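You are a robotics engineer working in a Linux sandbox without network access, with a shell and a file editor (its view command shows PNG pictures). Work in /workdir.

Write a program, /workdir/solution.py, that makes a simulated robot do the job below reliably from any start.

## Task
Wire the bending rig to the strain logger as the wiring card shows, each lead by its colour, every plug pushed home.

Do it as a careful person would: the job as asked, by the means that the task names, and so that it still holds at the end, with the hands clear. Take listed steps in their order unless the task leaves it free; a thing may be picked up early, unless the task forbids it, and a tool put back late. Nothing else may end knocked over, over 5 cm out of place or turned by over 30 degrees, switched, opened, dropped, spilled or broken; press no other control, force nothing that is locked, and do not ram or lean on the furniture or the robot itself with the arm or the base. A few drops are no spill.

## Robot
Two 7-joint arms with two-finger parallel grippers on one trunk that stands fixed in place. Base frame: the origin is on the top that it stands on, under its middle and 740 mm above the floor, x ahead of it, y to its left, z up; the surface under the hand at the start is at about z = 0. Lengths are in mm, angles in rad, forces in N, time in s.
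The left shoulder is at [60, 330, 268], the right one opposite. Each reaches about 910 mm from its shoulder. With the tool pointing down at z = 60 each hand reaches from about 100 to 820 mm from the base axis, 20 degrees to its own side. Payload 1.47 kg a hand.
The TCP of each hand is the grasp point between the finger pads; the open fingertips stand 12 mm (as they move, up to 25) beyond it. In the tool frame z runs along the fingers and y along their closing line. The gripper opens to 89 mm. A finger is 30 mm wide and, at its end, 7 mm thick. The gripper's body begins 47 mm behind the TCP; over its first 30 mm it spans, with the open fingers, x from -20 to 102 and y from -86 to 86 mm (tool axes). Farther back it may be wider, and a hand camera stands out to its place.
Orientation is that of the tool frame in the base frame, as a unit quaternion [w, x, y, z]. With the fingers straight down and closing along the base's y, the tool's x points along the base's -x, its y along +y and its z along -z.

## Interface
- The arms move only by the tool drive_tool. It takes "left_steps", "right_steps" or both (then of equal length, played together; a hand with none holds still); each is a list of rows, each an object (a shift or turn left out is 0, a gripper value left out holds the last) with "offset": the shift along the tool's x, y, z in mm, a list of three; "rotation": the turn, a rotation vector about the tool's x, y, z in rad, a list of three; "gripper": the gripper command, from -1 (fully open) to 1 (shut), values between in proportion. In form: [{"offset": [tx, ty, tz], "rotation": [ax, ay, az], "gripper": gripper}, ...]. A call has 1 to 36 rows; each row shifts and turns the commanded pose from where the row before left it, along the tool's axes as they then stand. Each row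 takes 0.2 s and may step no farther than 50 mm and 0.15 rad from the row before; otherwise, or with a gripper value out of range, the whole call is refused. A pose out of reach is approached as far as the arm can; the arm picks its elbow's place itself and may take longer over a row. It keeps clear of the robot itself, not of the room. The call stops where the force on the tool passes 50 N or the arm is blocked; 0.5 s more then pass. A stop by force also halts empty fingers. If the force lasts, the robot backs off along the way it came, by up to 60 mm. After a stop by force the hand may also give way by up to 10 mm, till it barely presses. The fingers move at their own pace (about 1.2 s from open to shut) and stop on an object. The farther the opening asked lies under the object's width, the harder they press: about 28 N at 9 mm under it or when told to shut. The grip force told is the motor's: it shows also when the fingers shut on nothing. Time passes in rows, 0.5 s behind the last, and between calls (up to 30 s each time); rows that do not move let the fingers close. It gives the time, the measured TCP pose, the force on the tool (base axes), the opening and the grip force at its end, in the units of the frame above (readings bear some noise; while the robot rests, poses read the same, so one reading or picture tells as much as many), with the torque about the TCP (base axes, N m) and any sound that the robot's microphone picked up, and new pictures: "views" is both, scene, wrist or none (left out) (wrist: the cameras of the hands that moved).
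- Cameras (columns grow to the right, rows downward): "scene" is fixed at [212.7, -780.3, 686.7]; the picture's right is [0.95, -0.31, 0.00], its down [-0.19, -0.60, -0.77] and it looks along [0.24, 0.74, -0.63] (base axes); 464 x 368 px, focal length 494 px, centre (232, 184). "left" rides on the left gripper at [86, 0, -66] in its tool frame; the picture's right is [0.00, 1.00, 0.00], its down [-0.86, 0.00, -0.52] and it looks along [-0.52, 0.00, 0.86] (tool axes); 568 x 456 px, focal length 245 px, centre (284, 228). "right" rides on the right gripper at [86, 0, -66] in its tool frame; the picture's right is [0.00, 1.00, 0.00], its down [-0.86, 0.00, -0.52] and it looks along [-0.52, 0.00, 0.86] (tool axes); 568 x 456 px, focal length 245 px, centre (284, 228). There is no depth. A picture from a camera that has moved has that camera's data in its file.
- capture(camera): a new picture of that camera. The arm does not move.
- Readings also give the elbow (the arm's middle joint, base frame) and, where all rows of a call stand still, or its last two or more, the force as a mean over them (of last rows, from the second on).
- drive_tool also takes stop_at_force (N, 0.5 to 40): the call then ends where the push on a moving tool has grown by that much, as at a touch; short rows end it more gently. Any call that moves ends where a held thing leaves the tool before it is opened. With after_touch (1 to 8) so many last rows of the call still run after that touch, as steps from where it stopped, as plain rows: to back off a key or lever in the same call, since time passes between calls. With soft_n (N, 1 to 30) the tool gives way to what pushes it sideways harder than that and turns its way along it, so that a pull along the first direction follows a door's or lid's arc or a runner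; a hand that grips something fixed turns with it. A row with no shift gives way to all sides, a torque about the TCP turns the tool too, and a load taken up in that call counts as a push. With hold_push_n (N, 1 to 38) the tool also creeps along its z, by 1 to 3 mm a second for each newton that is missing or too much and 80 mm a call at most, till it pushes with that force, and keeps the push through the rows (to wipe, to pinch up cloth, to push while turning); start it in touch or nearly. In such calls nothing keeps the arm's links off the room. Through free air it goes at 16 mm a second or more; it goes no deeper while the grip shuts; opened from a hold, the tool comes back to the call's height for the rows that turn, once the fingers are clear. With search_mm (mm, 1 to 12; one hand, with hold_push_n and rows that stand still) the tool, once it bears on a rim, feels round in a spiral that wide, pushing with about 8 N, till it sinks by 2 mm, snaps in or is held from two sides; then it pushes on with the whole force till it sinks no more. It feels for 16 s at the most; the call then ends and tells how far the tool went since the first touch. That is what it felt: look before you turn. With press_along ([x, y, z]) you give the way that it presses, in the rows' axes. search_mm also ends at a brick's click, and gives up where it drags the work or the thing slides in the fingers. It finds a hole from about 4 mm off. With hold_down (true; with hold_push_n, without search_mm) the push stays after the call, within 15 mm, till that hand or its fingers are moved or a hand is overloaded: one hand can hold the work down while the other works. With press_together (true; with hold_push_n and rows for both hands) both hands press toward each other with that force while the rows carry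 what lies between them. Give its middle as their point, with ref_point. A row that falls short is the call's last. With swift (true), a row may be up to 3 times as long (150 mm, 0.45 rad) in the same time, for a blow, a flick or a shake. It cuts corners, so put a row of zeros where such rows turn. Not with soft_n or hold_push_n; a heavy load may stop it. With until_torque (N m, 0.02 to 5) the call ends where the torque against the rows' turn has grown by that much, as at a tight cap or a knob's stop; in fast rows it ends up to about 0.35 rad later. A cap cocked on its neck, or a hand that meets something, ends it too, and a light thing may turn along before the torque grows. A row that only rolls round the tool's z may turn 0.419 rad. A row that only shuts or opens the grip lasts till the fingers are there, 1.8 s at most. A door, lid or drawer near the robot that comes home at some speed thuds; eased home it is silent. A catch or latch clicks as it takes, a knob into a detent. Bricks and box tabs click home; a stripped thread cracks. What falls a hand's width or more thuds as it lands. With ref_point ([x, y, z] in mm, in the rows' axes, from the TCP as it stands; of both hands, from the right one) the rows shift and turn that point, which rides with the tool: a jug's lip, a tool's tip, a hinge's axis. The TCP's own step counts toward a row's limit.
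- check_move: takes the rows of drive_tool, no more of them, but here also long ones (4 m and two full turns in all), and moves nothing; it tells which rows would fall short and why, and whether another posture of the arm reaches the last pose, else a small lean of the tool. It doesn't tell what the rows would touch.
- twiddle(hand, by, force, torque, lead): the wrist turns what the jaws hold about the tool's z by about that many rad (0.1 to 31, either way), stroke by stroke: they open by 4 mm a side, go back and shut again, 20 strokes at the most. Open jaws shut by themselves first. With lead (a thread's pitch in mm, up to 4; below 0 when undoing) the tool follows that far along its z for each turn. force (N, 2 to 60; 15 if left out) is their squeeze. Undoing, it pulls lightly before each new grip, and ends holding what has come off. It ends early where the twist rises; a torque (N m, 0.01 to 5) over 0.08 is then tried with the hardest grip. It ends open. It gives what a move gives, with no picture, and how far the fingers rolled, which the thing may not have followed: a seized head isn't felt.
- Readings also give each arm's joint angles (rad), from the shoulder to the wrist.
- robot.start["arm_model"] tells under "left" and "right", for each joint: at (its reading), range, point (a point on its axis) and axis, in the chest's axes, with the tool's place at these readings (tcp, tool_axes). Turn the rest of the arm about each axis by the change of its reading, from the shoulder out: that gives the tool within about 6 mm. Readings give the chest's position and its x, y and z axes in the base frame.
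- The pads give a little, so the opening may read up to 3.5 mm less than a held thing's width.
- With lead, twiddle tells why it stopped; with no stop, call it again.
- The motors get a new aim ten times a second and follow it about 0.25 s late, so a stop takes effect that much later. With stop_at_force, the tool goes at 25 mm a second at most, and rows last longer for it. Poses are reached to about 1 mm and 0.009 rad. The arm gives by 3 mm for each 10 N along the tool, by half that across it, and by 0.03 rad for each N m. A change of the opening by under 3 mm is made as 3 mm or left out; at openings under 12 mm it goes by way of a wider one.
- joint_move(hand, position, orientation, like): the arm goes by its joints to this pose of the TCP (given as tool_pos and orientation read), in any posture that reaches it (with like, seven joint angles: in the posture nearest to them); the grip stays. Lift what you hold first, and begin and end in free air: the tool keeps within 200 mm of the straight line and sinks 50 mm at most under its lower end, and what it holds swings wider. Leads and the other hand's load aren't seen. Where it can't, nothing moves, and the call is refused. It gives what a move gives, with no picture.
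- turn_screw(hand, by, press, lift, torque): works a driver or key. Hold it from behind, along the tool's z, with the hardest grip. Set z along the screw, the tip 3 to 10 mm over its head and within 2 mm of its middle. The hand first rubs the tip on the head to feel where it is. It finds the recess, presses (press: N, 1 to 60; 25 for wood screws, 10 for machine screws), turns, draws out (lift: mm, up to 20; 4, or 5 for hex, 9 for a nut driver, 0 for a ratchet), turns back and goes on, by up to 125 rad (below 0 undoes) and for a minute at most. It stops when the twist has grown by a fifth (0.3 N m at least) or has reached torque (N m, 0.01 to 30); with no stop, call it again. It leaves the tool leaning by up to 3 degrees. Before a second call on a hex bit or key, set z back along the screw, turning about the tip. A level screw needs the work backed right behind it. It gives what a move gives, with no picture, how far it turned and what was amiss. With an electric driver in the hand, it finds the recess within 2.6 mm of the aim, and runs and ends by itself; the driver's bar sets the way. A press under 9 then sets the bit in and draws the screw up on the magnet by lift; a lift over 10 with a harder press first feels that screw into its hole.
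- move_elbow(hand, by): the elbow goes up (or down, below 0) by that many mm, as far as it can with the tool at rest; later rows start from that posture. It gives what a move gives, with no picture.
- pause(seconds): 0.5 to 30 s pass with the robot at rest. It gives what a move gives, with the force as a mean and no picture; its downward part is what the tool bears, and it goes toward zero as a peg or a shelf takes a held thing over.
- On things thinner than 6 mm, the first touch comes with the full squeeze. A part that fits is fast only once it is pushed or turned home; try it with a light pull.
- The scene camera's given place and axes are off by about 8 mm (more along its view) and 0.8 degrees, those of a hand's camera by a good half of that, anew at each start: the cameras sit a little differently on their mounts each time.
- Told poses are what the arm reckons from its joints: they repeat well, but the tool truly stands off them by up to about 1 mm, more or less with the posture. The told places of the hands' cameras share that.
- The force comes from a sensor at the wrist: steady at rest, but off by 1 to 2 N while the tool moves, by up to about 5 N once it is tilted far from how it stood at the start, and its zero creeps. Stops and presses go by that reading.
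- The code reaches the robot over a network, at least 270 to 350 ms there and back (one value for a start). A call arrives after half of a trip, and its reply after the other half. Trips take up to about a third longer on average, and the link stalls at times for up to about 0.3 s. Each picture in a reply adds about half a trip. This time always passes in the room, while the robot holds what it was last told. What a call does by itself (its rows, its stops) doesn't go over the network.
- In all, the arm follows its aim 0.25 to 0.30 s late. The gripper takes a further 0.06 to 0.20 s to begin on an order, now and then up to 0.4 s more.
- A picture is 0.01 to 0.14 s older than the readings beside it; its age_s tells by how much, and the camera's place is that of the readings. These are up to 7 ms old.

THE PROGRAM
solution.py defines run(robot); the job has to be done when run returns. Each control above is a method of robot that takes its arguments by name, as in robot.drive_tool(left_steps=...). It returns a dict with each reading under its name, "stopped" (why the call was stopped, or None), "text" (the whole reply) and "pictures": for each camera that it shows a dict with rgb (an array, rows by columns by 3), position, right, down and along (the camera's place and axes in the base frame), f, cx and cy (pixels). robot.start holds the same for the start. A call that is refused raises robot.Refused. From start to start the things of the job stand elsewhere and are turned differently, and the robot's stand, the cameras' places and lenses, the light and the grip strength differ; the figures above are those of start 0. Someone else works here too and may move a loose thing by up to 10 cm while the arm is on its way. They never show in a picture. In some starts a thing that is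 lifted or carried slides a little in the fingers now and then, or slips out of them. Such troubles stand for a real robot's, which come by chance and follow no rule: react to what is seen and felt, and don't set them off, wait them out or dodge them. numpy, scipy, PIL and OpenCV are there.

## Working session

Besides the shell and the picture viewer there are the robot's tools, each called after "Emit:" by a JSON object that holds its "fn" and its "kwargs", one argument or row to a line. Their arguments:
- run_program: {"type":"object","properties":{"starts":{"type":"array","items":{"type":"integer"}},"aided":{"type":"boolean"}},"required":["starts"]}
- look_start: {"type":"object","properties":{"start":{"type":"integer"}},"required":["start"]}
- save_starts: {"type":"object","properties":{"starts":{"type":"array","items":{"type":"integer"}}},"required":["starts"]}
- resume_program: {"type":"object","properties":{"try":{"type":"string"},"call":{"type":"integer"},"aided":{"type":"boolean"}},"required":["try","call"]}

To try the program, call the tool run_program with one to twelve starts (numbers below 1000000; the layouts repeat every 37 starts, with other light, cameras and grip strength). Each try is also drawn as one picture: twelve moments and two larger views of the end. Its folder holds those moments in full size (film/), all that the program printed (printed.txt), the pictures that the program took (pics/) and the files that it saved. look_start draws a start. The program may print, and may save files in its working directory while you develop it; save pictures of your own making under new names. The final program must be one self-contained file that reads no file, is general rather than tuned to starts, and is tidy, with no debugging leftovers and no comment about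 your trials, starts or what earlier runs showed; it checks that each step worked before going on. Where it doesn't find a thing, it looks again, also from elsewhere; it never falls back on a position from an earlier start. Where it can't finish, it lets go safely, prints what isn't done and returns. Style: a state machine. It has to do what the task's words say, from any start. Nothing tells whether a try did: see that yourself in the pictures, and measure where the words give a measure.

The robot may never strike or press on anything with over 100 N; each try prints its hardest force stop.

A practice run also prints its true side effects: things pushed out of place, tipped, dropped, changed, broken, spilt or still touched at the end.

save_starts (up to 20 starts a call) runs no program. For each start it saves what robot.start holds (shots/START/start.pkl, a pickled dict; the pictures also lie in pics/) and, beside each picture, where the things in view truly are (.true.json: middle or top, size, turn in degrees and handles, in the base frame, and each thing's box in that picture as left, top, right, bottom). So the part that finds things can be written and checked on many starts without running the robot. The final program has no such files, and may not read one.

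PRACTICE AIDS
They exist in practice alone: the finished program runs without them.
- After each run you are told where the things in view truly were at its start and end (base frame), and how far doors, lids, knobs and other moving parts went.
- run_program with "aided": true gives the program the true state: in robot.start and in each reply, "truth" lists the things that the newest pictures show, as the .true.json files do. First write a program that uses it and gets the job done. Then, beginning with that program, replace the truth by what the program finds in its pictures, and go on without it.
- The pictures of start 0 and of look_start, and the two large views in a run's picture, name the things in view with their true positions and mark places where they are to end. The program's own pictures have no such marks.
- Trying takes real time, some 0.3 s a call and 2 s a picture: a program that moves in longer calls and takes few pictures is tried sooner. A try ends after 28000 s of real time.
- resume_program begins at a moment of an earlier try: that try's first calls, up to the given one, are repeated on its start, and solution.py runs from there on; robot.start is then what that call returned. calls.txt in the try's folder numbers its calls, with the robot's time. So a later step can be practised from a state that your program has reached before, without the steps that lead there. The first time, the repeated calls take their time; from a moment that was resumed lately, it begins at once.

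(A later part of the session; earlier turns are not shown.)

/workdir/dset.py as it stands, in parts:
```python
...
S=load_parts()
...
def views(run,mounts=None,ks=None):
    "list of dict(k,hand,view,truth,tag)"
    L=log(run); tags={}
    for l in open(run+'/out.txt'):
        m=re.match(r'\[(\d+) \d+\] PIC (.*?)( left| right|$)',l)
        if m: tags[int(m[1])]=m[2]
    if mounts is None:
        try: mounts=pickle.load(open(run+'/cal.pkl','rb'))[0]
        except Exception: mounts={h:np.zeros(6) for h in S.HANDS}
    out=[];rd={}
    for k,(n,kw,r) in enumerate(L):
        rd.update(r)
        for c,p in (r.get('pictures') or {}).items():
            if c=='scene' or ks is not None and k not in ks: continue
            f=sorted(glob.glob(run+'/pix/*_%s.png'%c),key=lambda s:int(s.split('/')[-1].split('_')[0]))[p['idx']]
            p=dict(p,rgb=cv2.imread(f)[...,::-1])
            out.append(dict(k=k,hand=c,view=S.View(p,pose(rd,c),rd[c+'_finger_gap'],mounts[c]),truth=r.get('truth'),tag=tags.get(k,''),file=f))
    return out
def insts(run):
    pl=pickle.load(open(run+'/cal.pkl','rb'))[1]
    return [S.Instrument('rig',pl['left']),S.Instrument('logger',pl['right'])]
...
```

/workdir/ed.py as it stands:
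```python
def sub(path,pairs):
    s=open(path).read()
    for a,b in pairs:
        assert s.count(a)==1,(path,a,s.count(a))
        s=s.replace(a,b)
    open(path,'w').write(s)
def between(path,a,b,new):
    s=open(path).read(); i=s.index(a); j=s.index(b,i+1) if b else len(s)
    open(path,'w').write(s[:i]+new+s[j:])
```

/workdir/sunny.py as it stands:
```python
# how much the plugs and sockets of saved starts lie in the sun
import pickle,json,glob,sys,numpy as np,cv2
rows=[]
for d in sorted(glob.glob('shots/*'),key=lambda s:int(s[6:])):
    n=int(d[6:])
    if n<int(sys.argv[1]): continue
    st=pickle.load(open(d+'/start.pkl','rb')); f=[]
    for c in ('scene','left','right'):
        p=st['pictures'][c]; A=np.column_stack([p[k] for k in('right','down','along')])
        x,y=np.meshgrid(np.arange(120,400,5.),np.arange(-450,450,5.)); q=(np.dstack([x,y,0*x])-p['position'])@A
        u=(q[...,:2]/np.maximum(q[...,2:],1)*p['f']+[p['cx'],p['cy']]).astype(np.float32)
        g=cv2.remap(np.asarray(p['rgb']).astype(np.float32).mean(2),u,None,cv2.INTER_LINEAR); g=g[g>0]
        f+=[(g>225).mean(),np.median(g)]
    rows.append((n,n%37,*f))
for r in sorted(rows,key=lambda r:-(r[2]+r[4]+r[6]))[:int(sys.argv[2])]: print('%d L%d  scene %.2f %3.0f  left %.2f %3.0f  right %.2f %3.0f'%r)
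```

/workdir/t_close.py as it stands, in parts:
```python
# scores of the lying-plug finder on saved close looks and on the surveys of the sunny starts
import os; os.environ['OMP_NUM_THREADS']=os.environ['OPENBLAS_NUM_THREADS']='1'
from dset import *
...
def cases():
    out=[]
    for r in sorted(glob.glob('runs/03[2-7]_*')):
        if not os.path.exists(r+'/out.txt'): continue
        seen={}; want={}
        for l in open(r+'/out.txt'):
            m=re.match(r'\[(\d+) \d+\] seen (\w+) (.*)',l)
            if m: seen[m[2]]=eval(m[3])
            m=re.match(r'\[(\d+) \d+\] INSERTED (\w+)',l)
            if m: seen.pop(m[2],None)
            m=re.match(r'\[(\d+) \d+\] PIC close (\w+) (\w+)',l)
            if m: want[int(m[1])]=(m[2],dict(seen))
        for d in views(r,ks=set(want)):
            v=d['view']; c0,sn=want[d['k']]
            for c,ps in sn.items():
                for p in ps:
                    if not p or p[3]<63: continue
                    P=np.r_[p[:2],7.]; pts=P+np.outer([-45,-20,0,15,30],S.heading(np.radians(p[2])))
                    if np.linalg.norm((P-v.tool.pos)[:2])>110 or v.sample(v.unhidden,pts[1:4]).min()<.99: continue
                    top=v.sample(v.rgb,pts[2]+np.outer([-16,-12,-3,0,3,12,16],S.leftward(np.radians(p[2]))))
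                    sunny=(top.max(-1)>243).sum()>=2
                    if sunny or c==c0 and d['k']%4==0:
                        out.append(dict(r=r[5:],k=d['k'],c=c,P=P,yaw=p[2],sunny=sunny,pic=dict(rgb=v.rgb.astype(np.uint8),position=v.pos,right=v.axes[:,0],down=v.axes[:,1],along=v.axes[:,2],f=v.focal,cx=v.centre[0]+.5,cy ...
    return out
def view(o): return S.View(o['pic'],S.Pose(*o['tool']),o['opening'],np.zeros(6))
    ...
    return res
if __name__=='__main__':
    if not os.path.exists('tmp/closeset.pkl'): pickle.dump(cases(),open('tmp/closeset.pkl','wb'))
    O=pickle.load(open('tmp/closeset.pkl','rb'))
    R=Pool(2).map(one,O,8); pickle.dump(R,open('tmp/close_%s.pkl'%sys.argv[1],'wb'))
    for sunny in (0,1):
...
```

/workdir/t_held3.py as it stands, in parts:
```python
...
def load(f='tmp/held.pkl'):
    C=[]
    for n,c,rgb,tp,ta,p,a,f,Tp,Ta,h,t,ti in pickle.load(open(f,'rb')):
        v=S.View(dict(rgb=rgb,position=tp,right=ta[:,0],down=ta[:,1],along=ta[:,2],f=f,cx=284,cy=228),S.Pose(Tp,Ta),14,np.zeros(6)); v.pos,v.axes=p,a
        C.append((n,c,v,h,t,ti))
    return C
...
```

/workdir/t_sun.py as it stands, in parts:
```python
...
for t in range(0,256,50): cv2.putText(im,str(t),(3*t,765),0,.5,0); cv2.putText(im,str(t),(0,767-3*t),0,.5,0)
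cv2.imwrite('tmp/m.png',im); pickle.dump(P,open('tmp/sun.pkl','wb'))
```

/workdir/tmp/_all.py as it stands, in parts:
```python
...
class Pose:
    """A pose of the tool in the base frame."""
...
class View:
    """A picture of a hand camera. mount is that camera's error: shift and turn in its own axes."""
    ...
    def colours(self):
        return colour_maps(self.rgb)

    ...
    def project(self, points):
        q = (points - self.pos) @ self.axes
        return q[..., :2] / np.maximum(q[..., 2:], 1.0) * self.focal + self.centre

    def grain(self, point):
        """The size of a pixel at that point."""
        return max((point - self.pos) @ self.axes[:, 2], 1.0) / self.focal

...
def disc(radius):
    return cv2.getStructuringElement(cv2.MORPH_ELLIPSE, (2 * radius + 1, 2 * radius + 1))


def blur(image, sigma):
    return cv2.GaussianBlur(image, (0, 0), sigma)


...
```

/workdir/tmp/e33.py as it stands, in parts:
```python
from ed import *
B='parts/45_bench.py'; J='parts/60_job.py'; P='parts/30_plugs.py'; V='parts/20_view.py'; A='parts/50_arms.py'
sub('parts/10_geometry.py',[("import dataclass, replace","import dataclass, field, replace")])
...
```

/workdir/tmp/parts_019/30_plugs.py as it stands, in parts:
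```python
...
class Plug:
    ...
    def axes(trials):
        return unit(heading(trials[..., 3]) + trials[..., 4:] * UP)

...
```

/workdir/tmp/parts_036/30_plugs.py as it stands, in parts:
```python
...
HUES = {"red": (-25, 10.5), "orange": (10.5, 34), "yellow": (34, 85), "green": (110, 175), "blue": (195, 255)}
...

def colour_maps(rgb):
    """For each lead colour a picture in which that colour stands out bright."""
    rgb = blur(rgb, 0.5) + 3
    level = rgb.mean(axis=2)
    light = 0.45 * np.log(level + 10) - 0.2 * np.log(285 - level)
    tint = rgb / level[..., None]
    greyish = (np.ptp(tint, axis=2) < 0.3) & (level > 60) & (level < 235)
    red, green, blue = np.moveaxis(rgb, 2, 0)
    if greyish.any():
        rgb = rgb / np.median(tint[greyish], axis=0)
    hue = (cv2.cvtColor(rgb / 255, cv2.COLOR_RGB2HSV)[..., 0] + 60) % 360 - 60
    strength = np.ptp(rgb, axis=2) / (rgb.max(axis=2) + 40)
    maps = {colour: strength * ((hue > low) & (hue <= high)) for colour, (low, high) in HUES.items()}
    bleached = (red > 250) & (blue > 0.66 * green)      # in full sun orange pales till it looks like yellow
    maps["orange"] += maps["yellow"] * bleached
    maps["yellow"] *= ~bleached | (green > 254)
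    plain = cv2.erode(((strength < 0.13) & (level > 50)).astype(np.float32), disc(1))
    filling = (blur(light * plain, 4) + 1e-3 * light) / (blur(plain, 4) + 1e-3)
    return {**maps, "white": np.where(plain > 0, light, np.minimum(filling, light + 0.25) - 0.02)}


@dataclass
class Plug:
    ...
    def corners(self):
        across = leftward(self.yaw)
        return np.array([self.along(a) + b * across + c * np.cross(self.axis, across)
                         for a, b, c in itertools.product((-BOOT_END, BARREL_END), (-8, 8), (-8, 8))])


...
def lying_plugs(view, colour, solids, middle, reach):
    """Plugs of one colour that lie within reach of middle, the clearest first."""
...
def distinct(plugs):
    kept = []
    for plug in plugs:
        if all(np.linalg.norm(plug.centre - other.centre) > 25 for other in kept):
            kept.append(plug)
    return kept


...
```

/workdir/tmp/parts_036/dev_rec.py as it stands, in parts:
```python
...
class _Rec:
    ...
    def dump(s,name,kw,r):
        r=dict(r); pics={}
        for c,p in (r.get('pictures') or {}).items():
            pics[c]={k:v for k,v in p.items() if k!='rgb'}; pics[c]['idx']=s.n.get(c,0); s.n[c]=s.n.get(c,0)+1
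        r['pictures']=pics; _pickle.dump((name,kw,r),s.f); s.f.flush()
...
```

Emit:
{"fn": "save_starts", "kwargs": {
  "starts": [8040,8041,8042,8043,8044,8045,8046,8047,8048,8049,8050,8051,8052,8053,8054,8055,8056,8057,8058,8059]
}}

```text
shots/8040: start.pkl, pics/000_scene.true.json, pics/000_right.true.json, pics/000_left.true.json
shots/8041: start.pkl, pics/000_scene.true.json, pics/000_right.true.json, pics/000_left.true.json
shots/8042: start.pkl, pics/000_scene.true.json, pics/000_right.true.json, pics/000_left.true.json
shots/8043: start.pkl, pics/000_scene.true.json, pics/000_right.true.json, pics/000_left.true.json
shots/8044: start.pkl, pics/000_scene.true.json, pics/000_right.true.json, pics/000_left.true.json
shots/8045: start.pkl, pics/000_scene.true.json, pics/000_right.true.json, pics/000_left.true.json
shots/8046: start.pkl, pics/000_scene.true.json, pics/000_right.true.json, pics/000_left.true.json
shots/8047: start.pkl, pics/000_scene.true.json, pics/000_right.true.json, pics/000_left.true.json
shots/8048: start.pkl, pics/000_scene.true.json, pics/000_right.true.json, pics/000_left.true.json
shots/8049: start.pkl, pics/000_scene.true.json, pics/000_right.true.json, pics/000_left.true.json
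shots/8050: start.pkl, pics/000_scene.true.json, pics/000_right.true.json, pics/000_left.true.json
shots/8051: start.pkl, pics/000_scene.true.json, pics/000_right.true.json, pics/000_left.true.json
shots/8052: start.pkl, pics/000_scene.true.json, pics/000_right.true.json, pics/000_left.true.json
shots/8053: start.pkl, pics/000_scene.true.json, pics/000_right.true.json, pics/000_left.true.json
shots/8054: start.pkl, pics/000_scene.true.json, pics/000_right.true.json, pics/000_left.true.json
shots/8055: start.pkl, pics/000_scene.true.json, pics/000_right.true.json, pics/000_left.true.json
shots/8056: start.pkl, pics/000_scene.true.json, pics/000_right.true.json, pics/000_left.true.json
shots/8057: start.pkl, pics/000_scene.true.json, pics/000_right.true.json, pics/000_left.true.json
shots/8058: start.pkl, pics/000_scene.true.json, pics/000_right.true.json, pics/000_left.true.json
shots/8059: start.pkl, pics/000_scene.true.json, pics/000_right.true.json, pics/000_left.true.json
```

```bash
cd /workdir && cat ed.py && python3 - <<'E'
from ed import sub
sub('parts/30_plugs.py',[('''    maps["yellow"] *= ~bleached | (green > 254)
''','''    maps["yellow"] *= ~bleached | (green > 0.95 * red)
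    glint = (red > 235) & (green > 225)                 # there a plug keeps its colour only on its flanks
    for colour in ("orange", "yellow"):
        maps[colour] = np.where(glint, cv2.morphologyEx(maps[colour], cv2.MORPH_CLOSE, disc(7)), maps[colour])
''')])
E
time python3 t_close.py a
```

```text
def sub(path,pairs):
    s=open(path).read()
    for a,b in pairs:
        assert s.count(a)==1,(path,a,s.count(a))
        s=s.replace(a,b)
    open(path,'w').write(s)
def between(path,a,b,new):
    s=open(path).read(); i=s.index(a); j=s.index(b,i+1) if b else len(s)
    open(path,'w').write(s[:i]+new+s[j:])
shade red 36 ['0.82', '0.82', '0.84', '0.85'] below .45: 0 as other []
shade orange 38 ['0.82', '0.83', '0.85', '0.86'] below .45: 0 as other []
shade yellow 47 ['0.74', '0.82', '0.85', '0.86'] below .45: 0 as other []
shade green 50 ['0.69', '0.74', '0.78', '0.80'] below .45: 0 as other []
shade blue 43 ['0.73', '0.77', '0.82', '0.83'] below .45: 0 as other []
shade white 48 ['0.66', '0.69', '0.75', '0.80'] below .45: 0 as other []
sunny red 11 ['0.69', '0.71', '0.76', '0.82'] below .45: 0 as other []
sunny orange 12 ['0.72', '0.73', '0.77', '0.84'] below .45: 0 as other [0.58, 0.43, 0.43, 0.42, 0.34]
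sunny yellow 26 ['0.63', '0.64', '0.78', '0.82'] below .45: 0 as other [0.0, 0.0, 0.0, 0.0, 0.0]
sunny green 11 ['0.70', '0.72', '0.76', '0.79'] below .45: 0 as other []
sunny blue 10 ['0.73', '0.73', '0.79', '0.80'] below .45: 0 as other []
sunny white 31 ['0.00', '0.42', '0.69', '0.78'] below .45: 2 as other [0.47, 0.43, 0.4, 0.37, 0.36]
real	0m52.812s
user	1m36.593s
sys	0m4.734s
```

```bash
cd /workdir && python3 sunny.py 8000 16; cat > t_close2.py <<'E'
from t_close import *
O=pickle.load(open('tmp/closeset.pkl','rb')); R=pickle.load(open('tmp/close_%s.pkl'%sys.argv[1],'rb'))
sel=[]
for c,n in (('yellow',4),('orange',2),('white',3)):
    sel+=sorted([(o,r) for o,r in zip(O,R) if o['c']==c and o['sunny']],key=lambda e:e[1][c][0])[:n]
cols=[]
for o,r in sel:
    v=view(o); x,y=v.project(o['P']); M=np.array([[1.7,0,85-1.7*x],[0,1.7,85-1.7*y]])
    ims=[v.rgb[...,::-1]]+[np.dstack([v.colours[c]*600]*3) for c in('yellow','orange')]+[np.dstack([(v.colours['white']-np.median(v.colours['white']))*300+100]*3)]
    col=np.vstack([cv2.warpAffine(np.clip(i,0,255).astype(np.uint8),M,(170,170)) for i in ims]); cv2.putText(col,'%s %d'%(o['r'][9:],o['k']),(2,12),0,.4,(0,0,255)); cols.append(col)
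    print(o['r'],o['k'],o['c'],{c:np.round(r[c],2).tolist() for c in r})
cv2.imwrite('tmp/m.png',np.hstack(cols))
E
python3 t_close2.py a
```

```text
8057 L28  scene 0.09 105  left 0.22 142  right 0.07 115
8054 L25  scene 0.01  81  left 0.17 130  right 0.01  93
8011 L19  scene 0.00 107  left 0.14 124  right 0.00  99
8017 L25  scene 0.05  81  left 0.09  91  right 0.01  82
8026 L34  scene 0.00 109  left 0.05 129  right 0.08 124
8051 L22  scene 0.00  94  left 0.00 110  right 0.10 112
8058 L29  scene 0.06  98  left 0.01 117  right 0.03  96
8022 L30  scene 0.07 119  left 0.00  91  right 0.00 115
8055 L26  scene 0.00  65  left 0.06  96  right 0.00  70
8037 L8  scene 0.00  99  left 0.05  95  right 0.00  84
8035 L6  scene 0.00 104  left 0.03 135  right 0.00  95
8019 L27  scene 0.01  89  left 0.02 116  right 0.00 134
8050 L21  scene 0.00 112  left 0.01 157  right 0.00 123
8059 L30  scene 0.00  86  left 0.00 102  right 0.00  82
8028 L36  scene 0.00 100  left 0.00 155  right 0.00 113
8001 L9  scene 0.00 125  left 0.00 136  right 0.00 127
037_start74013 545 yellow {'white': [0, 0, 0, 0], 'yellow': [0.63, -0.62, 2.65, -7.03], 'orange': [0.33, -2.92, 1.18, 0.0]}
037_start74013 73 yellow {'white': [0.05, -1.66, 1.02, 3.72], 'yellow': [0.63, -0.6, 2.44, -1.91], 'orange': [0.42, -3.37, 1.58, 3.09]}
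037_start74013 94 yellow {'white': [0, 0, 0, 0], 'yellow': [0.65, -1.17, 2.87, -2.67], 'orange': [0.58, 0.27, 0.94, -4.63]}
037_start74013 206 yellow {'white': [0, 0, 0, 0], 'yellow': [0.68, -0.58, 0.99, -1.25], 'orange': [0.43, -0.16, -0.7, -0.75]}
037_start205504 418 orange {'white': [0.29, -14.14, 8.23, -5.09], 'yellow': [0, 0, 0, 0], 'orange': [0.72, 0.68, -0.84, -0.56]}
037_start205504 349 orange {'white': [0, 0, 0, 0], 'yellow': [0, 0, 0, 0], 'orange': [0.73, 0.33, 0.09, 0.72]}
032_start45 220 white {'white': [0, 0, 0, 0], 'yellow': [0, 0, 0, 0], 'orange': [0, 0, 0, 0]}
032_start45 895 white {'white': [0.33, -3.8, -2.71, -6.42], 'yellow': [0, 0, 0, 0], 'orange': [0, 0, 0, 0]}
033_start45 710 white {'white': [0.51, -0.52, -1.52, -0.06], 'yellow': [0, 0, 0, 0], 'orange': [0, 0, 0, 0]}
```

View /workdir/tmp/m.png

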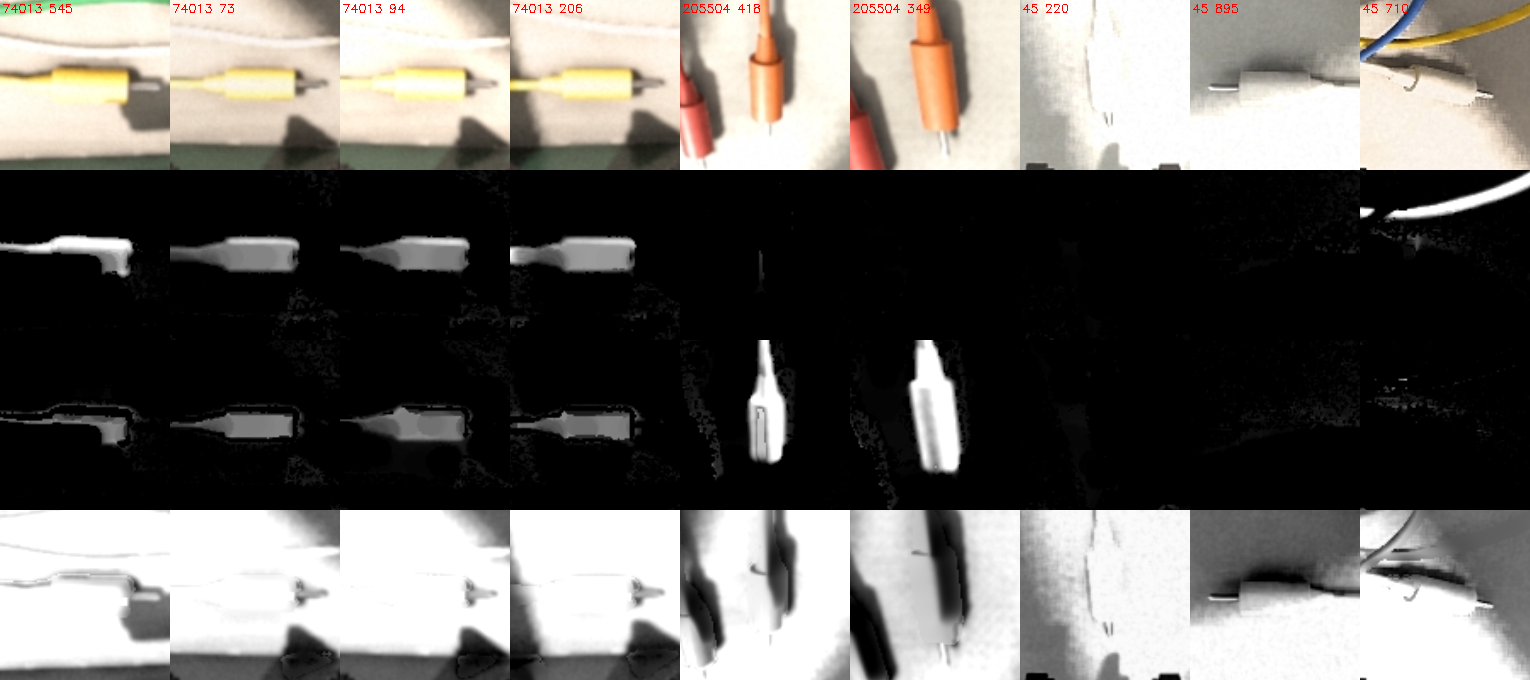

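```bash
cd /workdir && python3 - <<'E'
from t_close import *
O=pickle.load(open('tmp/closeset.pkl','rb'))
o=[o for o in O if o['k']==545 and '74013' in o['r'] and o['c']=='yellow'][0]
v=view(o); x,y=np.round(v.project(o['P'])).astype(int)
rgb=S.blur(v.rgb,.5)+3; level=rgb.mean(2); tint=rgb/level[...,None]; g=(np.ptp(tint,axis=2)<.3)&(level>60)&(level<235); t=np.median(tint[g],0); print(t.tolist())
b=rgb/t; h=cv2.cvtColor(b/255,cv2.COLOR_RGB2HSV)[...,0]
for dy in range(-12,14,2): print(dy,v.rgb[y+dy,x],b[y+dy,x],'hue %.0f'%h[y+dy,x])
E
```

```text
[1.076717734336853, 1.0092326402664185, 0.9136759042739868]
-12 [153. 135. 118.] [145.1 136.8 131.5] hue 23
-10 [125.  95.  53.] [123.2 101.6  65.6] hue 37
-8 [201. 157.  62.] [189.1 158.2  71.8] hue 44
-6 [250. 210.  84.] [234.1 210.9  95.8] hue 50
-4 [255. 241. 121.] [239.5 241.5 136.2] hue 61
-2 [254. 254. 160.] [238.7 254.1 178.6] hue 72
0 [253. 254. 196.] [238.3 254.8 217.7] hue 87
2 [255. 255. 223.] [239.4 255.3 245.9] hue 145
4 [255. 254. 226.] [239.5 254.6 250.6] hue 164
6 [254. 254. 218.] [239.  254.8 242.9] hue 135
8 [255. 254. 210.] [239.4 254.6 233.8] hue 104
10 [255. 253. 210.] [239.4 253.2 233.1] hue 101
12 [255. 246. 222.] [239.2 246.3 245.5] hue 173
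```

```bash
cd /workdir && python3 - <<'E'
from ed import between
between('parts/30_plugs.py','''    if greyish.any():''','''    plain = cv2.erode''','''    if greyish.any():
        rgb = rgb / np.median(tint[greyish], axis=0)
    sunlit = red > 250
    rgb[sunlit, 0] = rgb[sunlit, :2].max(axis=1)        # red is the first to burn out
    hue = (cv2.cvtColor(rgb / 255, cv2.COLOR_RGB2HSV)[..., 0] + 60) % 360 - 60
    strength = np.ptp(rgb, axis=2) / (rgb.max(axis=2) + 40)
    maps = {colour: strength * ((hue > low) & (hue <= high)) for colour, (low, high) in HUES.items()}
    bleached = maps["yellow"] * (sunlit & (blue > 0.66 * green))    # in the sun orange pales till it looks like yellow
    maps["yellow"] -= bleached
    maps["orange"] += bleached * (green < 0.95 * red)
    for colour in ("orange", "yellow"):                 # a glint takes the colour that flanks it
        flanking = cv2.morphologyEx(maps[colour], cv2.MORPH_CLOSE, disc(8)) * ((red > 235) & (green > 225))
        maps[colour] = np.max([maps[colour], flanking, bleached * (green >= 0.95 * red)], axis=0)
''')
E
python3 t_close.py b | grep -v 'shade [rgb]'; python3 t_close2.py b
```

```text
shade orange 38 ['0.82', '0.83', '0.85', '0.86'] below .45: 0 as other []
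shade yellow 47 ['0.74', '0.82', '0.85', '0.86'] below .45: 0 as other []
shade white 48 ['0.66', '0.69', '0.75', '0.80'] below .45: 0 as other []
sunny red 11 ['0.69', '0.71', '0.76', '0.82'] below .45: 0 as other []
sunny orange 12 ['0.72', '0.73', '0.77', '0.84'] below .45: 0 as other [0.0, 0.0, 0.0, 0.0, 0.0]
sunny yellow 26 ['0.00', '0.60', '0.78', '0.82'] below .45: 1 as other [0.0, 0.0, 0.0, 0.0, 0.0]
sunny green 11 ['0.71', '0.72', '0.76', '0.79'] below .45: 0 as other []
sunny blue 10 ['0.70', '0.71', '0.74', '0.80'] below .45: 0 as other []
sunny white 31 ['0.00', '0.42', '0.69', '0.78'] below .45: 2 as other [0.47, 0.43, 0.4, 0.37, 0.37]
037_start74013 94 yellow {'yellow': [0, 0, 0, 0], 'white': [0, 0, 0, 0], 'orange': [0, 0, 0, 0]}
037_start74013 545 yellow {'yellow': [0.59, 0.67, 2.41, -6.56], 'white': [0, 0, 0, 0], 'orange': [0, 0, 0, 0]}
037_start74013 73 yellow {'yellow': [0.63, -0.55, 2.48, -2.22], 'white': [0.05, -1.66, 1.02, 3.72], 'orange': [0, 0, 0, 0]}
037_start74013 231 yellow {'yellow': [0.67, 1.02, 12.06, -3.88], 'white': [0.37, 5.68, 3.01, -173.61], 'orange': [0, 0, 0, 0]}
037_start205504 418 orange {'orange': [0.72, 0.68, -0.84, -0.56], 'white': [0.29, -14.14, 8.23, -5.09], 'yellow': [0, 0, 0, 0]}
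037_start205504 349 orange {'orange': [0.73, 0.33, 0.09, 0.72], 'white': [0, 0, 0, 0], 'yellow': [0, 0, 0, 0]}
032_start45 220 white {'yellow': [0, 0, 0, 0], 'white': [0, 0, 0, 0], 'orange': [0, 0, 0, 0]}
032_start45 895 white {'yellow': [0, 0, 0, 0], 'white': [0.33, -3.8, -2.71, -6.42], 'orange': [0, 0, 0, 0]}
033_start45 710 white {'yellow': [0, 0, 0, 0], 'white': [0.51, -0.52, -1.52, -0.06], 'orange': [0, 0, 0, 0]}
```

View /workdir/tmp/m.png

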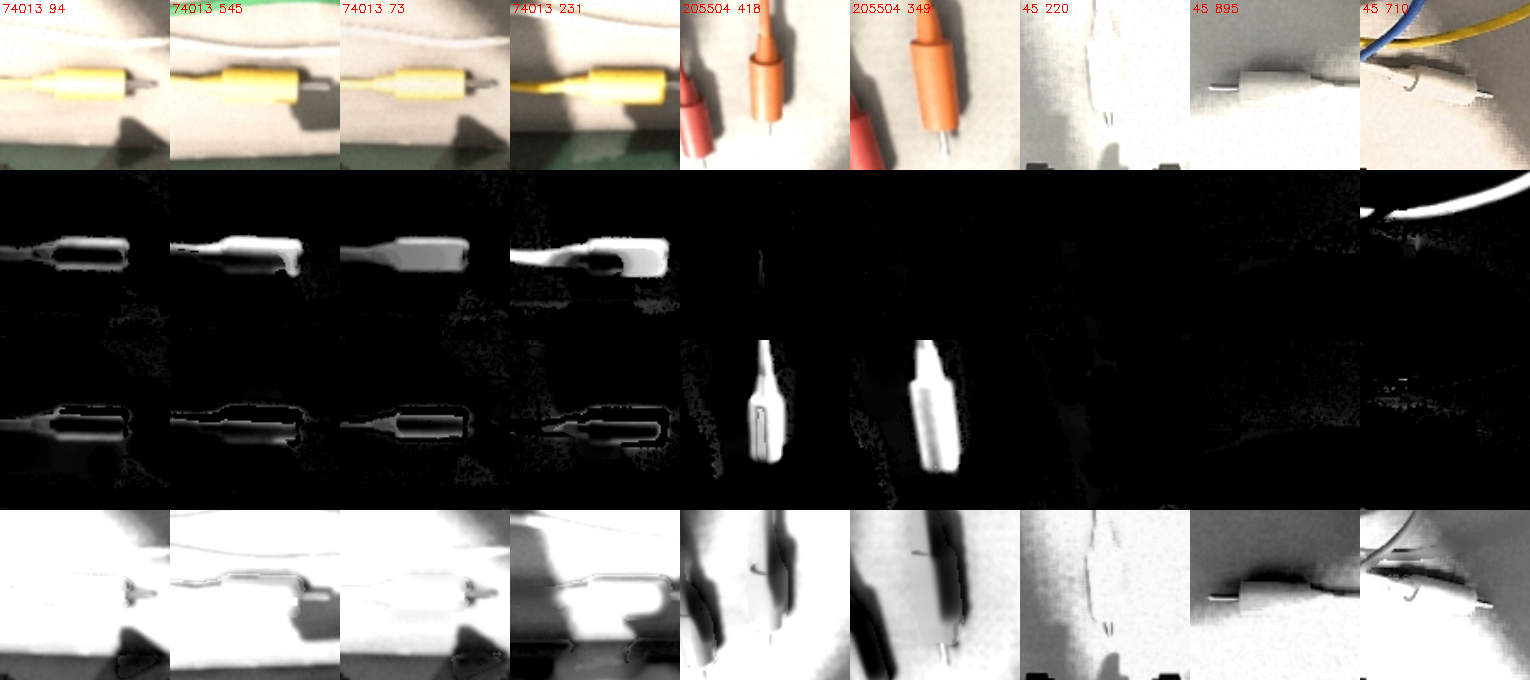

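```bash
cd /workdir && python3 - <<'E'
from ed import between
between('parts/30_plugs.py','''    bleached = maps["yellow"] *''','''    plain = cv2.erode''','''    # In the sun orange pales till it looks like yellow, and both burn out to white; their flanks tell them apart.
    pale = sunlit & (blue > 0.66 * green) | (red > 240) & (green > 235) & (blue > 180)
    filled = cv2.morphologyEx(maps["orange"] + maps["yellow"], cv2.MORPH_CLOSE, disc(7))
    yellowish = blur((maps["yellow"] * ~pale) ** 2 - maps["orange"] ** 2, 4) > 0
    for colour, share in (("yellow", yellowish), ("orange", ~yellowish)):
        maps[colour] = np.where(pale, filled * share, maps[colour])
''')
E
python3 t_close.py c | grep -v 'shade [rgb]'; python3 t_close2.py c
```

```text
shade orange 38 ['0.79', '0.82', '0.85', '0.86'] below .45: 0 as other []
shade yellow 47 ['0.74', '0.82', '0.85', '0.86'] below .45: 0 as other []
shade white 48 ['0.66', '0.69', '0.75', '0.80'] below .45: 0 as other []
sunny red 11 ['0.69', '0.71', '0.76', '0.82'] below .45: 0 as other []
sunny orange 12 ['0.72', '0.73', '0.78', '0.84'] below .45: 0 as other [0.0, 0.0, 0.0, 0.0, 0.0]
sunny yellow 26 ['0.61', '0.63', '0.78', '0.82'] below .45: 0 as other [0.0, 0.0, 0.0, 0.0, 0.0]
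sunny green 11 ['0.71', '0.72', '0.76', '0.79'] below .45: 0 as other []
sunny blue 10 ['0.70', '0.71', '0.74', '0.80'] below .45: 0 as other []
sunny white 31 ['0.00', '0.42', '0.69', '0.78'] below .45: 2 as other [0.47, 0.43, 0.4, 0.37, 0.36]
037_start74013 94 yellow {'white': [0, 0, 0, 0], 'yellow': [0.61, -1.17, 2.66, -2.59], 'orange': [0, 0, 0, 0]}
037_start74013 545 yellow {'white': [0, 0, 0, 0], 'yellow': [0.63, 0.33, 2.6, -7.34], 'orange': [0, 0, 0, 0]}
037_start74013 73 yellow {'white': [0.05, -1.66, 1.02, 3.72], 'yellow': [0.64, -0.65, 2.72, -1.67], 'orange': [0, 0, 0, 0]}
037_start74013 206 yellow {'white': [0, 0, 0, 0], 'yellow': [0.66, -0.46, 0.97, -1.41], 'orange': [0, 0, 0, 0]}
037_start205504 418 orange {'white': [0.29, -14.14, 8.23, -5.09], 'yellow': [0, 0, 0, 0], 'orange': [0.72, 0.68, -0.82, -0.72]}
037_start205504 349 orange {'white': [0, 0, 0, 0], 'yellow': [0, 0, 0, 0], 'orange': [0.73, 0.28, 0.11, 0.72]}
032_start45 220 white {'white': [0, 0, 0, 0], 'yellow': [0, 0, 0, 0], 'orange': [0, 0, 0, 0]}
032_start45 895 white {'white': [0.33, -3.8, -2.71, -6.42], 'yellow': [0, 0, 0, 0], 'orange': [0, 0, 0, 0]}
033_start45 710 white {'white': [0.51, -0.52, -1.52, -0.06], 'yellow': [0, 0, 0, 0], 'orange': [0, 0, 0, 0]}
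```

View /workdir/tmp/m.png

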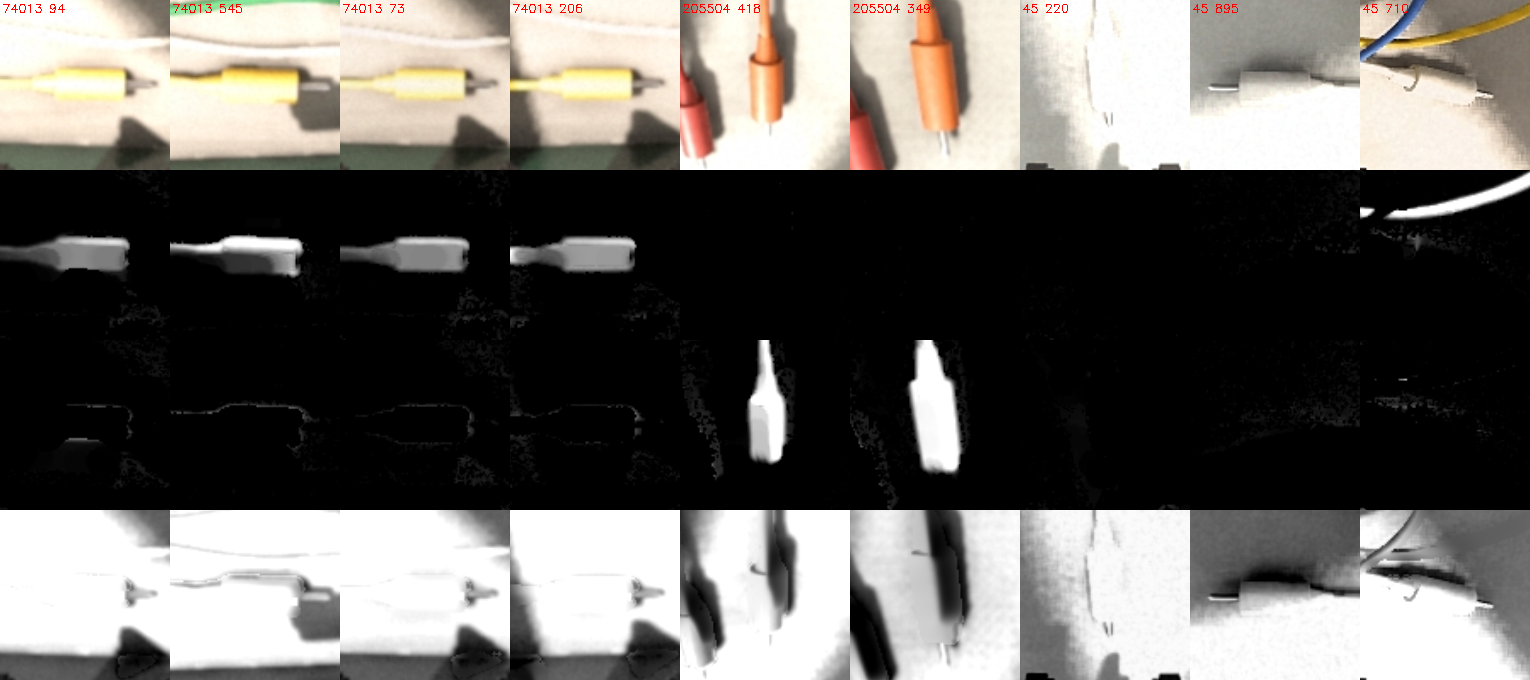

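```bash
cd /workdir && cat > t_surv.py <<'E'
import os; os.environ['OMP_NUM_THREADS']=os.environ['OPENBLAS_NUM_THREADS']='1'
from dset import *
from multiprocessing import Pool
G=dict(S.__dict__); src=open('tmp/parts_036/30_plugs.py').read(); exec(src[src.index('def colour_maps'):src.index('@dataclass')],G); OLD=G['colour_maps']
def one(r):
    cv2.setNumThreads(1); I=insts(r); solids=[c for i in I for c in i.corners()]; out=[]
    ks=[int(m[1]) for l in open(r+'/out.txt') if (m:=re.match(r'\[(\d+) \d+\] PIC (survey|close (yellow|orange))',l))]
    ks=[k for n,k in enumerate(ks) if n<16 or n%5==0 or k==181]
    for d in views(r,ks=set(ks)):
        v=d['view']; new=v.colours; old=OLD(v.rgb)
        for c in ('yellow','orange'):
            if (np.abs(new[c]-old[c])>.1).sum()<25 or (v.rgb[:330,:,0]>245).mean()<.005: continue
            F=[]
            for maps in (old,new):
                v.__dict__['colours']=maps; F.append(S.lying_plugs(v,c,solids,v.pos,380))
            for f in S.distinct(sorted(F[0]+F[1],key=lambda f:-f.score)):
                s=[max([g.score for g in each if np.linalg.norm(g.centre-f.centre)<15],default=0) for each in F]
                if max(s)>.45: out.append((r[5:],d['k'],c,f.centre[:2].round().astype(int).tolist(),round(float(s[0]),2),round(float(s[1]),2)))
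    return out
if __name__=='__main__':
    O=sum(Pool(2).map(one,[r for r in sorted(glob.glob('runs/03[2-7]_*')) if os.path.exists(r+'/cal.pkl')],1),[])
    print(len(O),np.mean([o[4] for o in O]),np.mean([o[5] for o in O]))
    for o in O:
        if abs(o[4]-o[5])>.07: print(o)
E
time python3 t_surv.py
```

```text
840 0.619452380952381 0.638297619047619
('032_start38', 76, 'yellow', [379, 22], 0.0, 0.46)
('032_start38', 76, 'yellow', [373, 52], 0.0, 0.46)
('032_start38', 789, 'orange', [235, -134], 0.47, 0.38)
('032_start38', 861, 'orange', [297, -199], 0.59, 0.76)
('032_start38', 887, 'orange', [295, -197], 0.67, 0.76)
('032_start38', 1180, 'orange', [319, -143], 0.24, 0.49)
('032_start45', 57, 'orange', [343, 300], 0.66, 0.54)
('032_start45', 61, 'orange', [343, 296], 0.7, 0.57)
('032_start45', 85, 'orange', [343, 295], 0.66, 0.27)
('032_start45', 88, 'orange', [343, 298], 0.65, 0.51)
('032_start45', 91, 'yellow', [342, 298], 0.0, 0.57)
('032_start45', 91, 'orange', [343, 294], 0.6, 0.0)
('032_start45', 95, 'yellow', [397, -163], 0.39, 0.48)
('032_start45', 156, 'yellow', [343, 305], 0.0, 0.64)
('032_start45', 156, 'orange', [345, 305], 0.64, 0.0)
('032_start45', 182, 'orange', [345, 306], 0.67, 0.57)
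('032_start45', 223, 'yellow', [391, -197], 0.46, 0.37)
('032_start45', 291, 'orange', [345, 303], 0.62, 0.5)
('032_start45', 320, 'yellow', [279, -7], 0.0, 0.46)
('032_start45', 390, 'orange', [339, 308], 0.63, 0.35)
('032_start45', 424, 'orange', [340, 308], 0.64, 0.32)
('032_start45', 451, 'yellow', [301, 3], 0.0, 0.46)
('032_start45', 594, 'orange', [340, 309], 0.63, 0.18)
('032_start45', 667, 'orange', [340, 305], 0.58, 0.41)
('032_start45', 785, 'orange', [339, 305], 0.64, 0.45)
('032_start45', 847, 'yellow', [339, 306], 0.0, 0.54)
('032_start45', 847, 'orange', [340, 305], 0.63, 0.0)
('032_start45', 939, 'orange', [338, 304], 0.64, 0.52)
('032_start45', 1101, 'orange', [340, 304], 0.61, 0.31)
('032_start47', 79, 'yellow', [369, 15], 0.24, 0.49)
('032_start47', 85, 'yellow', [401, -170], 0.6, 0.76)
('032_start47', 88, 'yellow', [341, 149], 0.0, 0.45)
('032_start47', 468, 'yellow', [447, -164], 0.62, 0.72)
('033_start45', 57, 'orange', [342, 294], 0.65, 0.56)
('033_start45', 86, 'yellow', [342, 297], 0.0, 0.62)
('033_start45', 86, 'orange', [343, 297], 0.54, 0.0)
('033_start45', 89, 'yellow', [343, 298], 0.0, 0.68)
('033_start45', 95, 'yellow', [343, 298], 0.0, 0.59)
('033_start45', 95, 'orange', [341, 295], 0.51, 0.0)
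('033_start45', 136, 'orange', [343, 300], 0.66, 0.59)
('033_start45', 168, 'orange', [344, 300], 0.6, 0.5)
('033_start45', 270, 'orange', [343, 295], 0.64, 0.39)
('033_start45', 361, 'orange', [344, 297], 0.0, 0.5)
('033_start45', 412, 'orange', [342, 293], 0.59, 0.38)
('033_start45', 486, 'orange', [342, 294], 0.64, 0.53)
('033_start45', 515, 'orange', [343, 296], 0.62, 0.53)
('033_start45', 531, 'yellow', [342, 296], 0.0, 0.5)
('033_start45', 531, 'orange', [344, 294], 0.57, 0.33)
('033_start45', 603, 'orange', [342, 296], 0.65, 0.53)
('033_start45', 688, 'yellow', [340, 290], 0.0, 0.6)
('033_start45', 688, 'orange', [343, 295], 0.62, 0.15)
('033_start45', 722, 'yellow', [342, 294], 0.0, 0.63)
('033_start45', 755, 'orange', [343, 293], 0.67, 0.53)
('033_start45', 841, 'yellow', [347, -149], 0.0, 0.48)
('033_start53', 56, 'orange', [241, -385], 0.51, 0.7)
('033_start53', 62, 'orange', [241, -384], 0.0, 0.61)
('033_start53', 65, 'orange', [242, -383], 0.59, 0.74)
('033_start53', 87, 'orange', [243, -385], 0.61, 0.76)
('033_start53', 398, 'orange', [242, -381], 0.59, 0.7)
('033_start53', 482, 'orange', [241, -383], 0.55, 0.64)
('033_start53', 504, 'orange', [255, -405], 0.55, 0.73)
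('035_start3720', 55, 'orange', [276, -188], 0.17, 0.48)
('035_start3720', 74, 'yellow', [395, -103], 0.0, 0.54)
('035_start3720', 241, 'yellow', [369, -163], 0.0, 0.45)
('037_start271282', 378, 'yellow', [317, -168], 0.0, 0.54)
('037_start271282', 504, 'yellow', [327, -108], 0.46, 0.0)
('037_start271282', 504, 'yellow', [336, -81], 0.14, 0.45)
('037_start271282', 748, 'yellow', [330, -126], 0.38, 0.48)
('037_start402776', 54, 'yellow', [398, 312], 0.56, 0.69)
('037_start402776', 54, 'yellow', [399, 67], 0.46, 0.24)
('037_start402776', 78, 'yellow', [407, -212], 0.68, 0.6)
('037_start402776', 202, 'yellow', [407, -214], 0.54, 0.66)
('037_start402776', 363, 'yellow', [462, -179], 0.55, 0.64)
('037_start402776', 550, 'yellow', [489, 193], 0.63, 0.0)
('037_start402776', 550, 'yellow', [458, 185], 0.0, 0.48)
('037_start468510', 412, 'yellow', [309, -60], 0.32, 0.45)
('037_start534262', 120, 'yellow', [394, 67], 0.0, 0.47)
('037_start600017', 54, 'yellow', [402, 138], 0.46, 0.0)
('037_start74013', 52, 'yellow', [307, -40], 0.48, 0.0)
('037_start74013', 52, 'yellow', [319, -79], 0.46, 0.0)
('037_start74013', 60, 'yellow', [300, 110], 0.0, 0.54)
('037_start74013', 63, 'yellow', [301, 111], 0.0, 0.56)
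('037_start74013', 73, 'yellow', [300, 110], 0.0, 0.64)
('037_start74013', 75, 'yellow', [302, 112], 0.0, 0.45)
('037_start74013', 81, 'yellow', [300, 110], 0.0, 0.55)
('037_start74013', 84, 'yellow', [300, 111], 0.0, 0.5)
('037_start74013', 84, 'yellow', [307, 47], 0.49, 0.39)
('037_start74013', 135, 'yellow', [300, 110], 0.0, 0.57)
('037_start74013', 151, 'yellow', [301, 110], 0.0, 0.49)
('037_start74013', 192, 'yellow', [305, 57], 0.0, 0.66)
('037_start74013', 426, 'yellow', [281, 69], 0.53, 0.61)
('037_start74013', 495, 'yellow', [284, 79], 0.0, 0.59)
('037_start74013', 533, 'yellow', [280, -76], 0.47, 0.36)
('037_start74013', 600, 'yellow', [254, 57], 0.0, 0.52)
('037_start74013', 600, 'yellow', [223, -41], 0.46, 0.37)
('037_start74013', 642, 'yellow', [266, -298], 0.0, 0.47)
('037_start74013', 789, 'yellow', [249, 37], 0.0, 0.46)
('037_start74013', 821, 'yellow', [244, 43], 0.0, 0.5)
('037_start74013', 821, 'yellow', [237, -10], 0.49, 0.4)
('037_start74013', 1045, 'yellow', [235, -157], 0.0, 0.47)
('037_start74013', 1140, 'yellow', [236, 43], 0.0, 0.49)
('037_start74013', 1374, 'yellow', [232, -31], 0.0, 0.58)
('037_start74013', 1392, 'yellow', [275, 154], 0.0, 0.52)
('037_start74013', 1400, 'yellow', [236, -66], 0.0, 0.53)
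('037_start74013', 1400, 'yellow', [238, -30], 0.0, 0.45)
real	4m33.809s
user	8m9.390s
sys	0m12.992s
```

```bash
cd /workdir && cat > t_pale.py <<'E'
import os; os.environ['OMP_NUM_THREADS']=os.environ['OPENBLAS_NUM_THREADS']='1'
from dset import *
C=[('032_start45',k,'orange',p) for k,p in ((57,(343,298)),(85,(343,296)),(91,(343,296)),(156,(344,305)),(390,(339,308)),(594,(340,309)),(847,(340,305)),(1101,(340,304)))]
C+=[('033_start45',k,'orange',(343,296)) for k in (86,89,95,181,270,531,688,722)]
C+=[('033_start53',k,'orange',(241,-384)) for k in (56,62,398)]
C+=[('037_start74013',k,'yellow',p) for k,p in ((60,(300,110)),(63,(300,110)),(73,(300,110)),(75,(300,110)),(81,(300,110)),(84,(300,110)),(94,(300,110)),(151,(300,110)),(192,(305,57)),(495,(284,79)),(545,(280,48)),(600,(254,57)),(789,(249,37)),(821,(244,43)),(1140,(236,43)))]
if not os.path.exists('tmp/pale.pkl'):
    P=[]
    for r,k,c,p in C:
        v=views('runs/'+r,ks={k})[0]['view']
        P.append(dict(r=r,k=k,c=c,P=np.r_[p,7.],pic=dict(rgb=v.rgb.astype(np.uint8),position=v.pos,right=v.axes[:,0],down=v.axes[:,1],along=v.axes[:,2],f=v.focal,cx=v.centre[0]+.5,cy=v.centre[1]+.5),tool=(v.tool.pos,v.tool.axes),opening=v.opening))
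    pickle.dump(P,open('tmp/pale.pkl','wb'))
cols=[];line={'orange':[],'yellow':[]}
for o in pickle.load(open('tmp/pale.pkl','rb')):
    v=S.View(o['pic'],S.Pose(*o['tool']),o['opening'],np.zeros(6))
    s={c:max([f.score for f in S.lying_plugs(v,c,[],o['P'],50) if np.linalg.norm(f.centre-o['P'])<12],default=0) for c in('orange','yellow')}
    line[o['c']].append('%d:%.0f/%.0f'%(o['k'],100*s[o['c']],100*(sum(s.values())-s[o['c']])))
    x,y=v.project(o['P']); z=1.5*v.grain(o['P']); M=np.array([[z,0,48-z*x],[0,z,60-z*y]])
    ims=[v.rgb[...,::-1]]+[np.dstack([v.colours[c]*700]*3) for c in('yellow','orange')]
    col=np.vstack([cv2.warpAffine(np.clip(i,0,255).astype(np.uint8),M,(96,120)) for i in ims]); cv2.putText(col,'%s%d'%(o['c'][0],o['k']),(2,12),0,.4,(255,0,0)); cols.append(col)
for c in line: print(c,' '.join(line[c]))
cv2.imwrite('tmp/m.png',np.vstack([np.hstack(cols[:16]),np.hstack(cols[16:32])]))
E
python3 - <<'E'
from ed import sub
sub('/workdir/parts/30_plugs.py',[('''(maps["yellow"] * ~pale) ** 2''','''(maps["yellow"] * (blue < 0.66 * green)) ** 2''')])
E
python3 t_pale.py
```

```text
orange 57:70/0 85:69/0 91:64/0 156:67/0 390:52/0 594:68/0 847:67/0 1101:66/0 86:58/0 89:61/0 95:51/0 181:0/0 270:65/0 531:58/0 688:62/0 722:67/0 56:69/0 62:62/0 398:69/0
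yellow 60:54/0 63:52/0 73:59/0 75:0/0 81:55/0 84:0/35 94:63/0 151:50/0 192:66/0 495:0/32 545:63/0 600:39/0 789:0/0 821:50/0 1140:46/0
```

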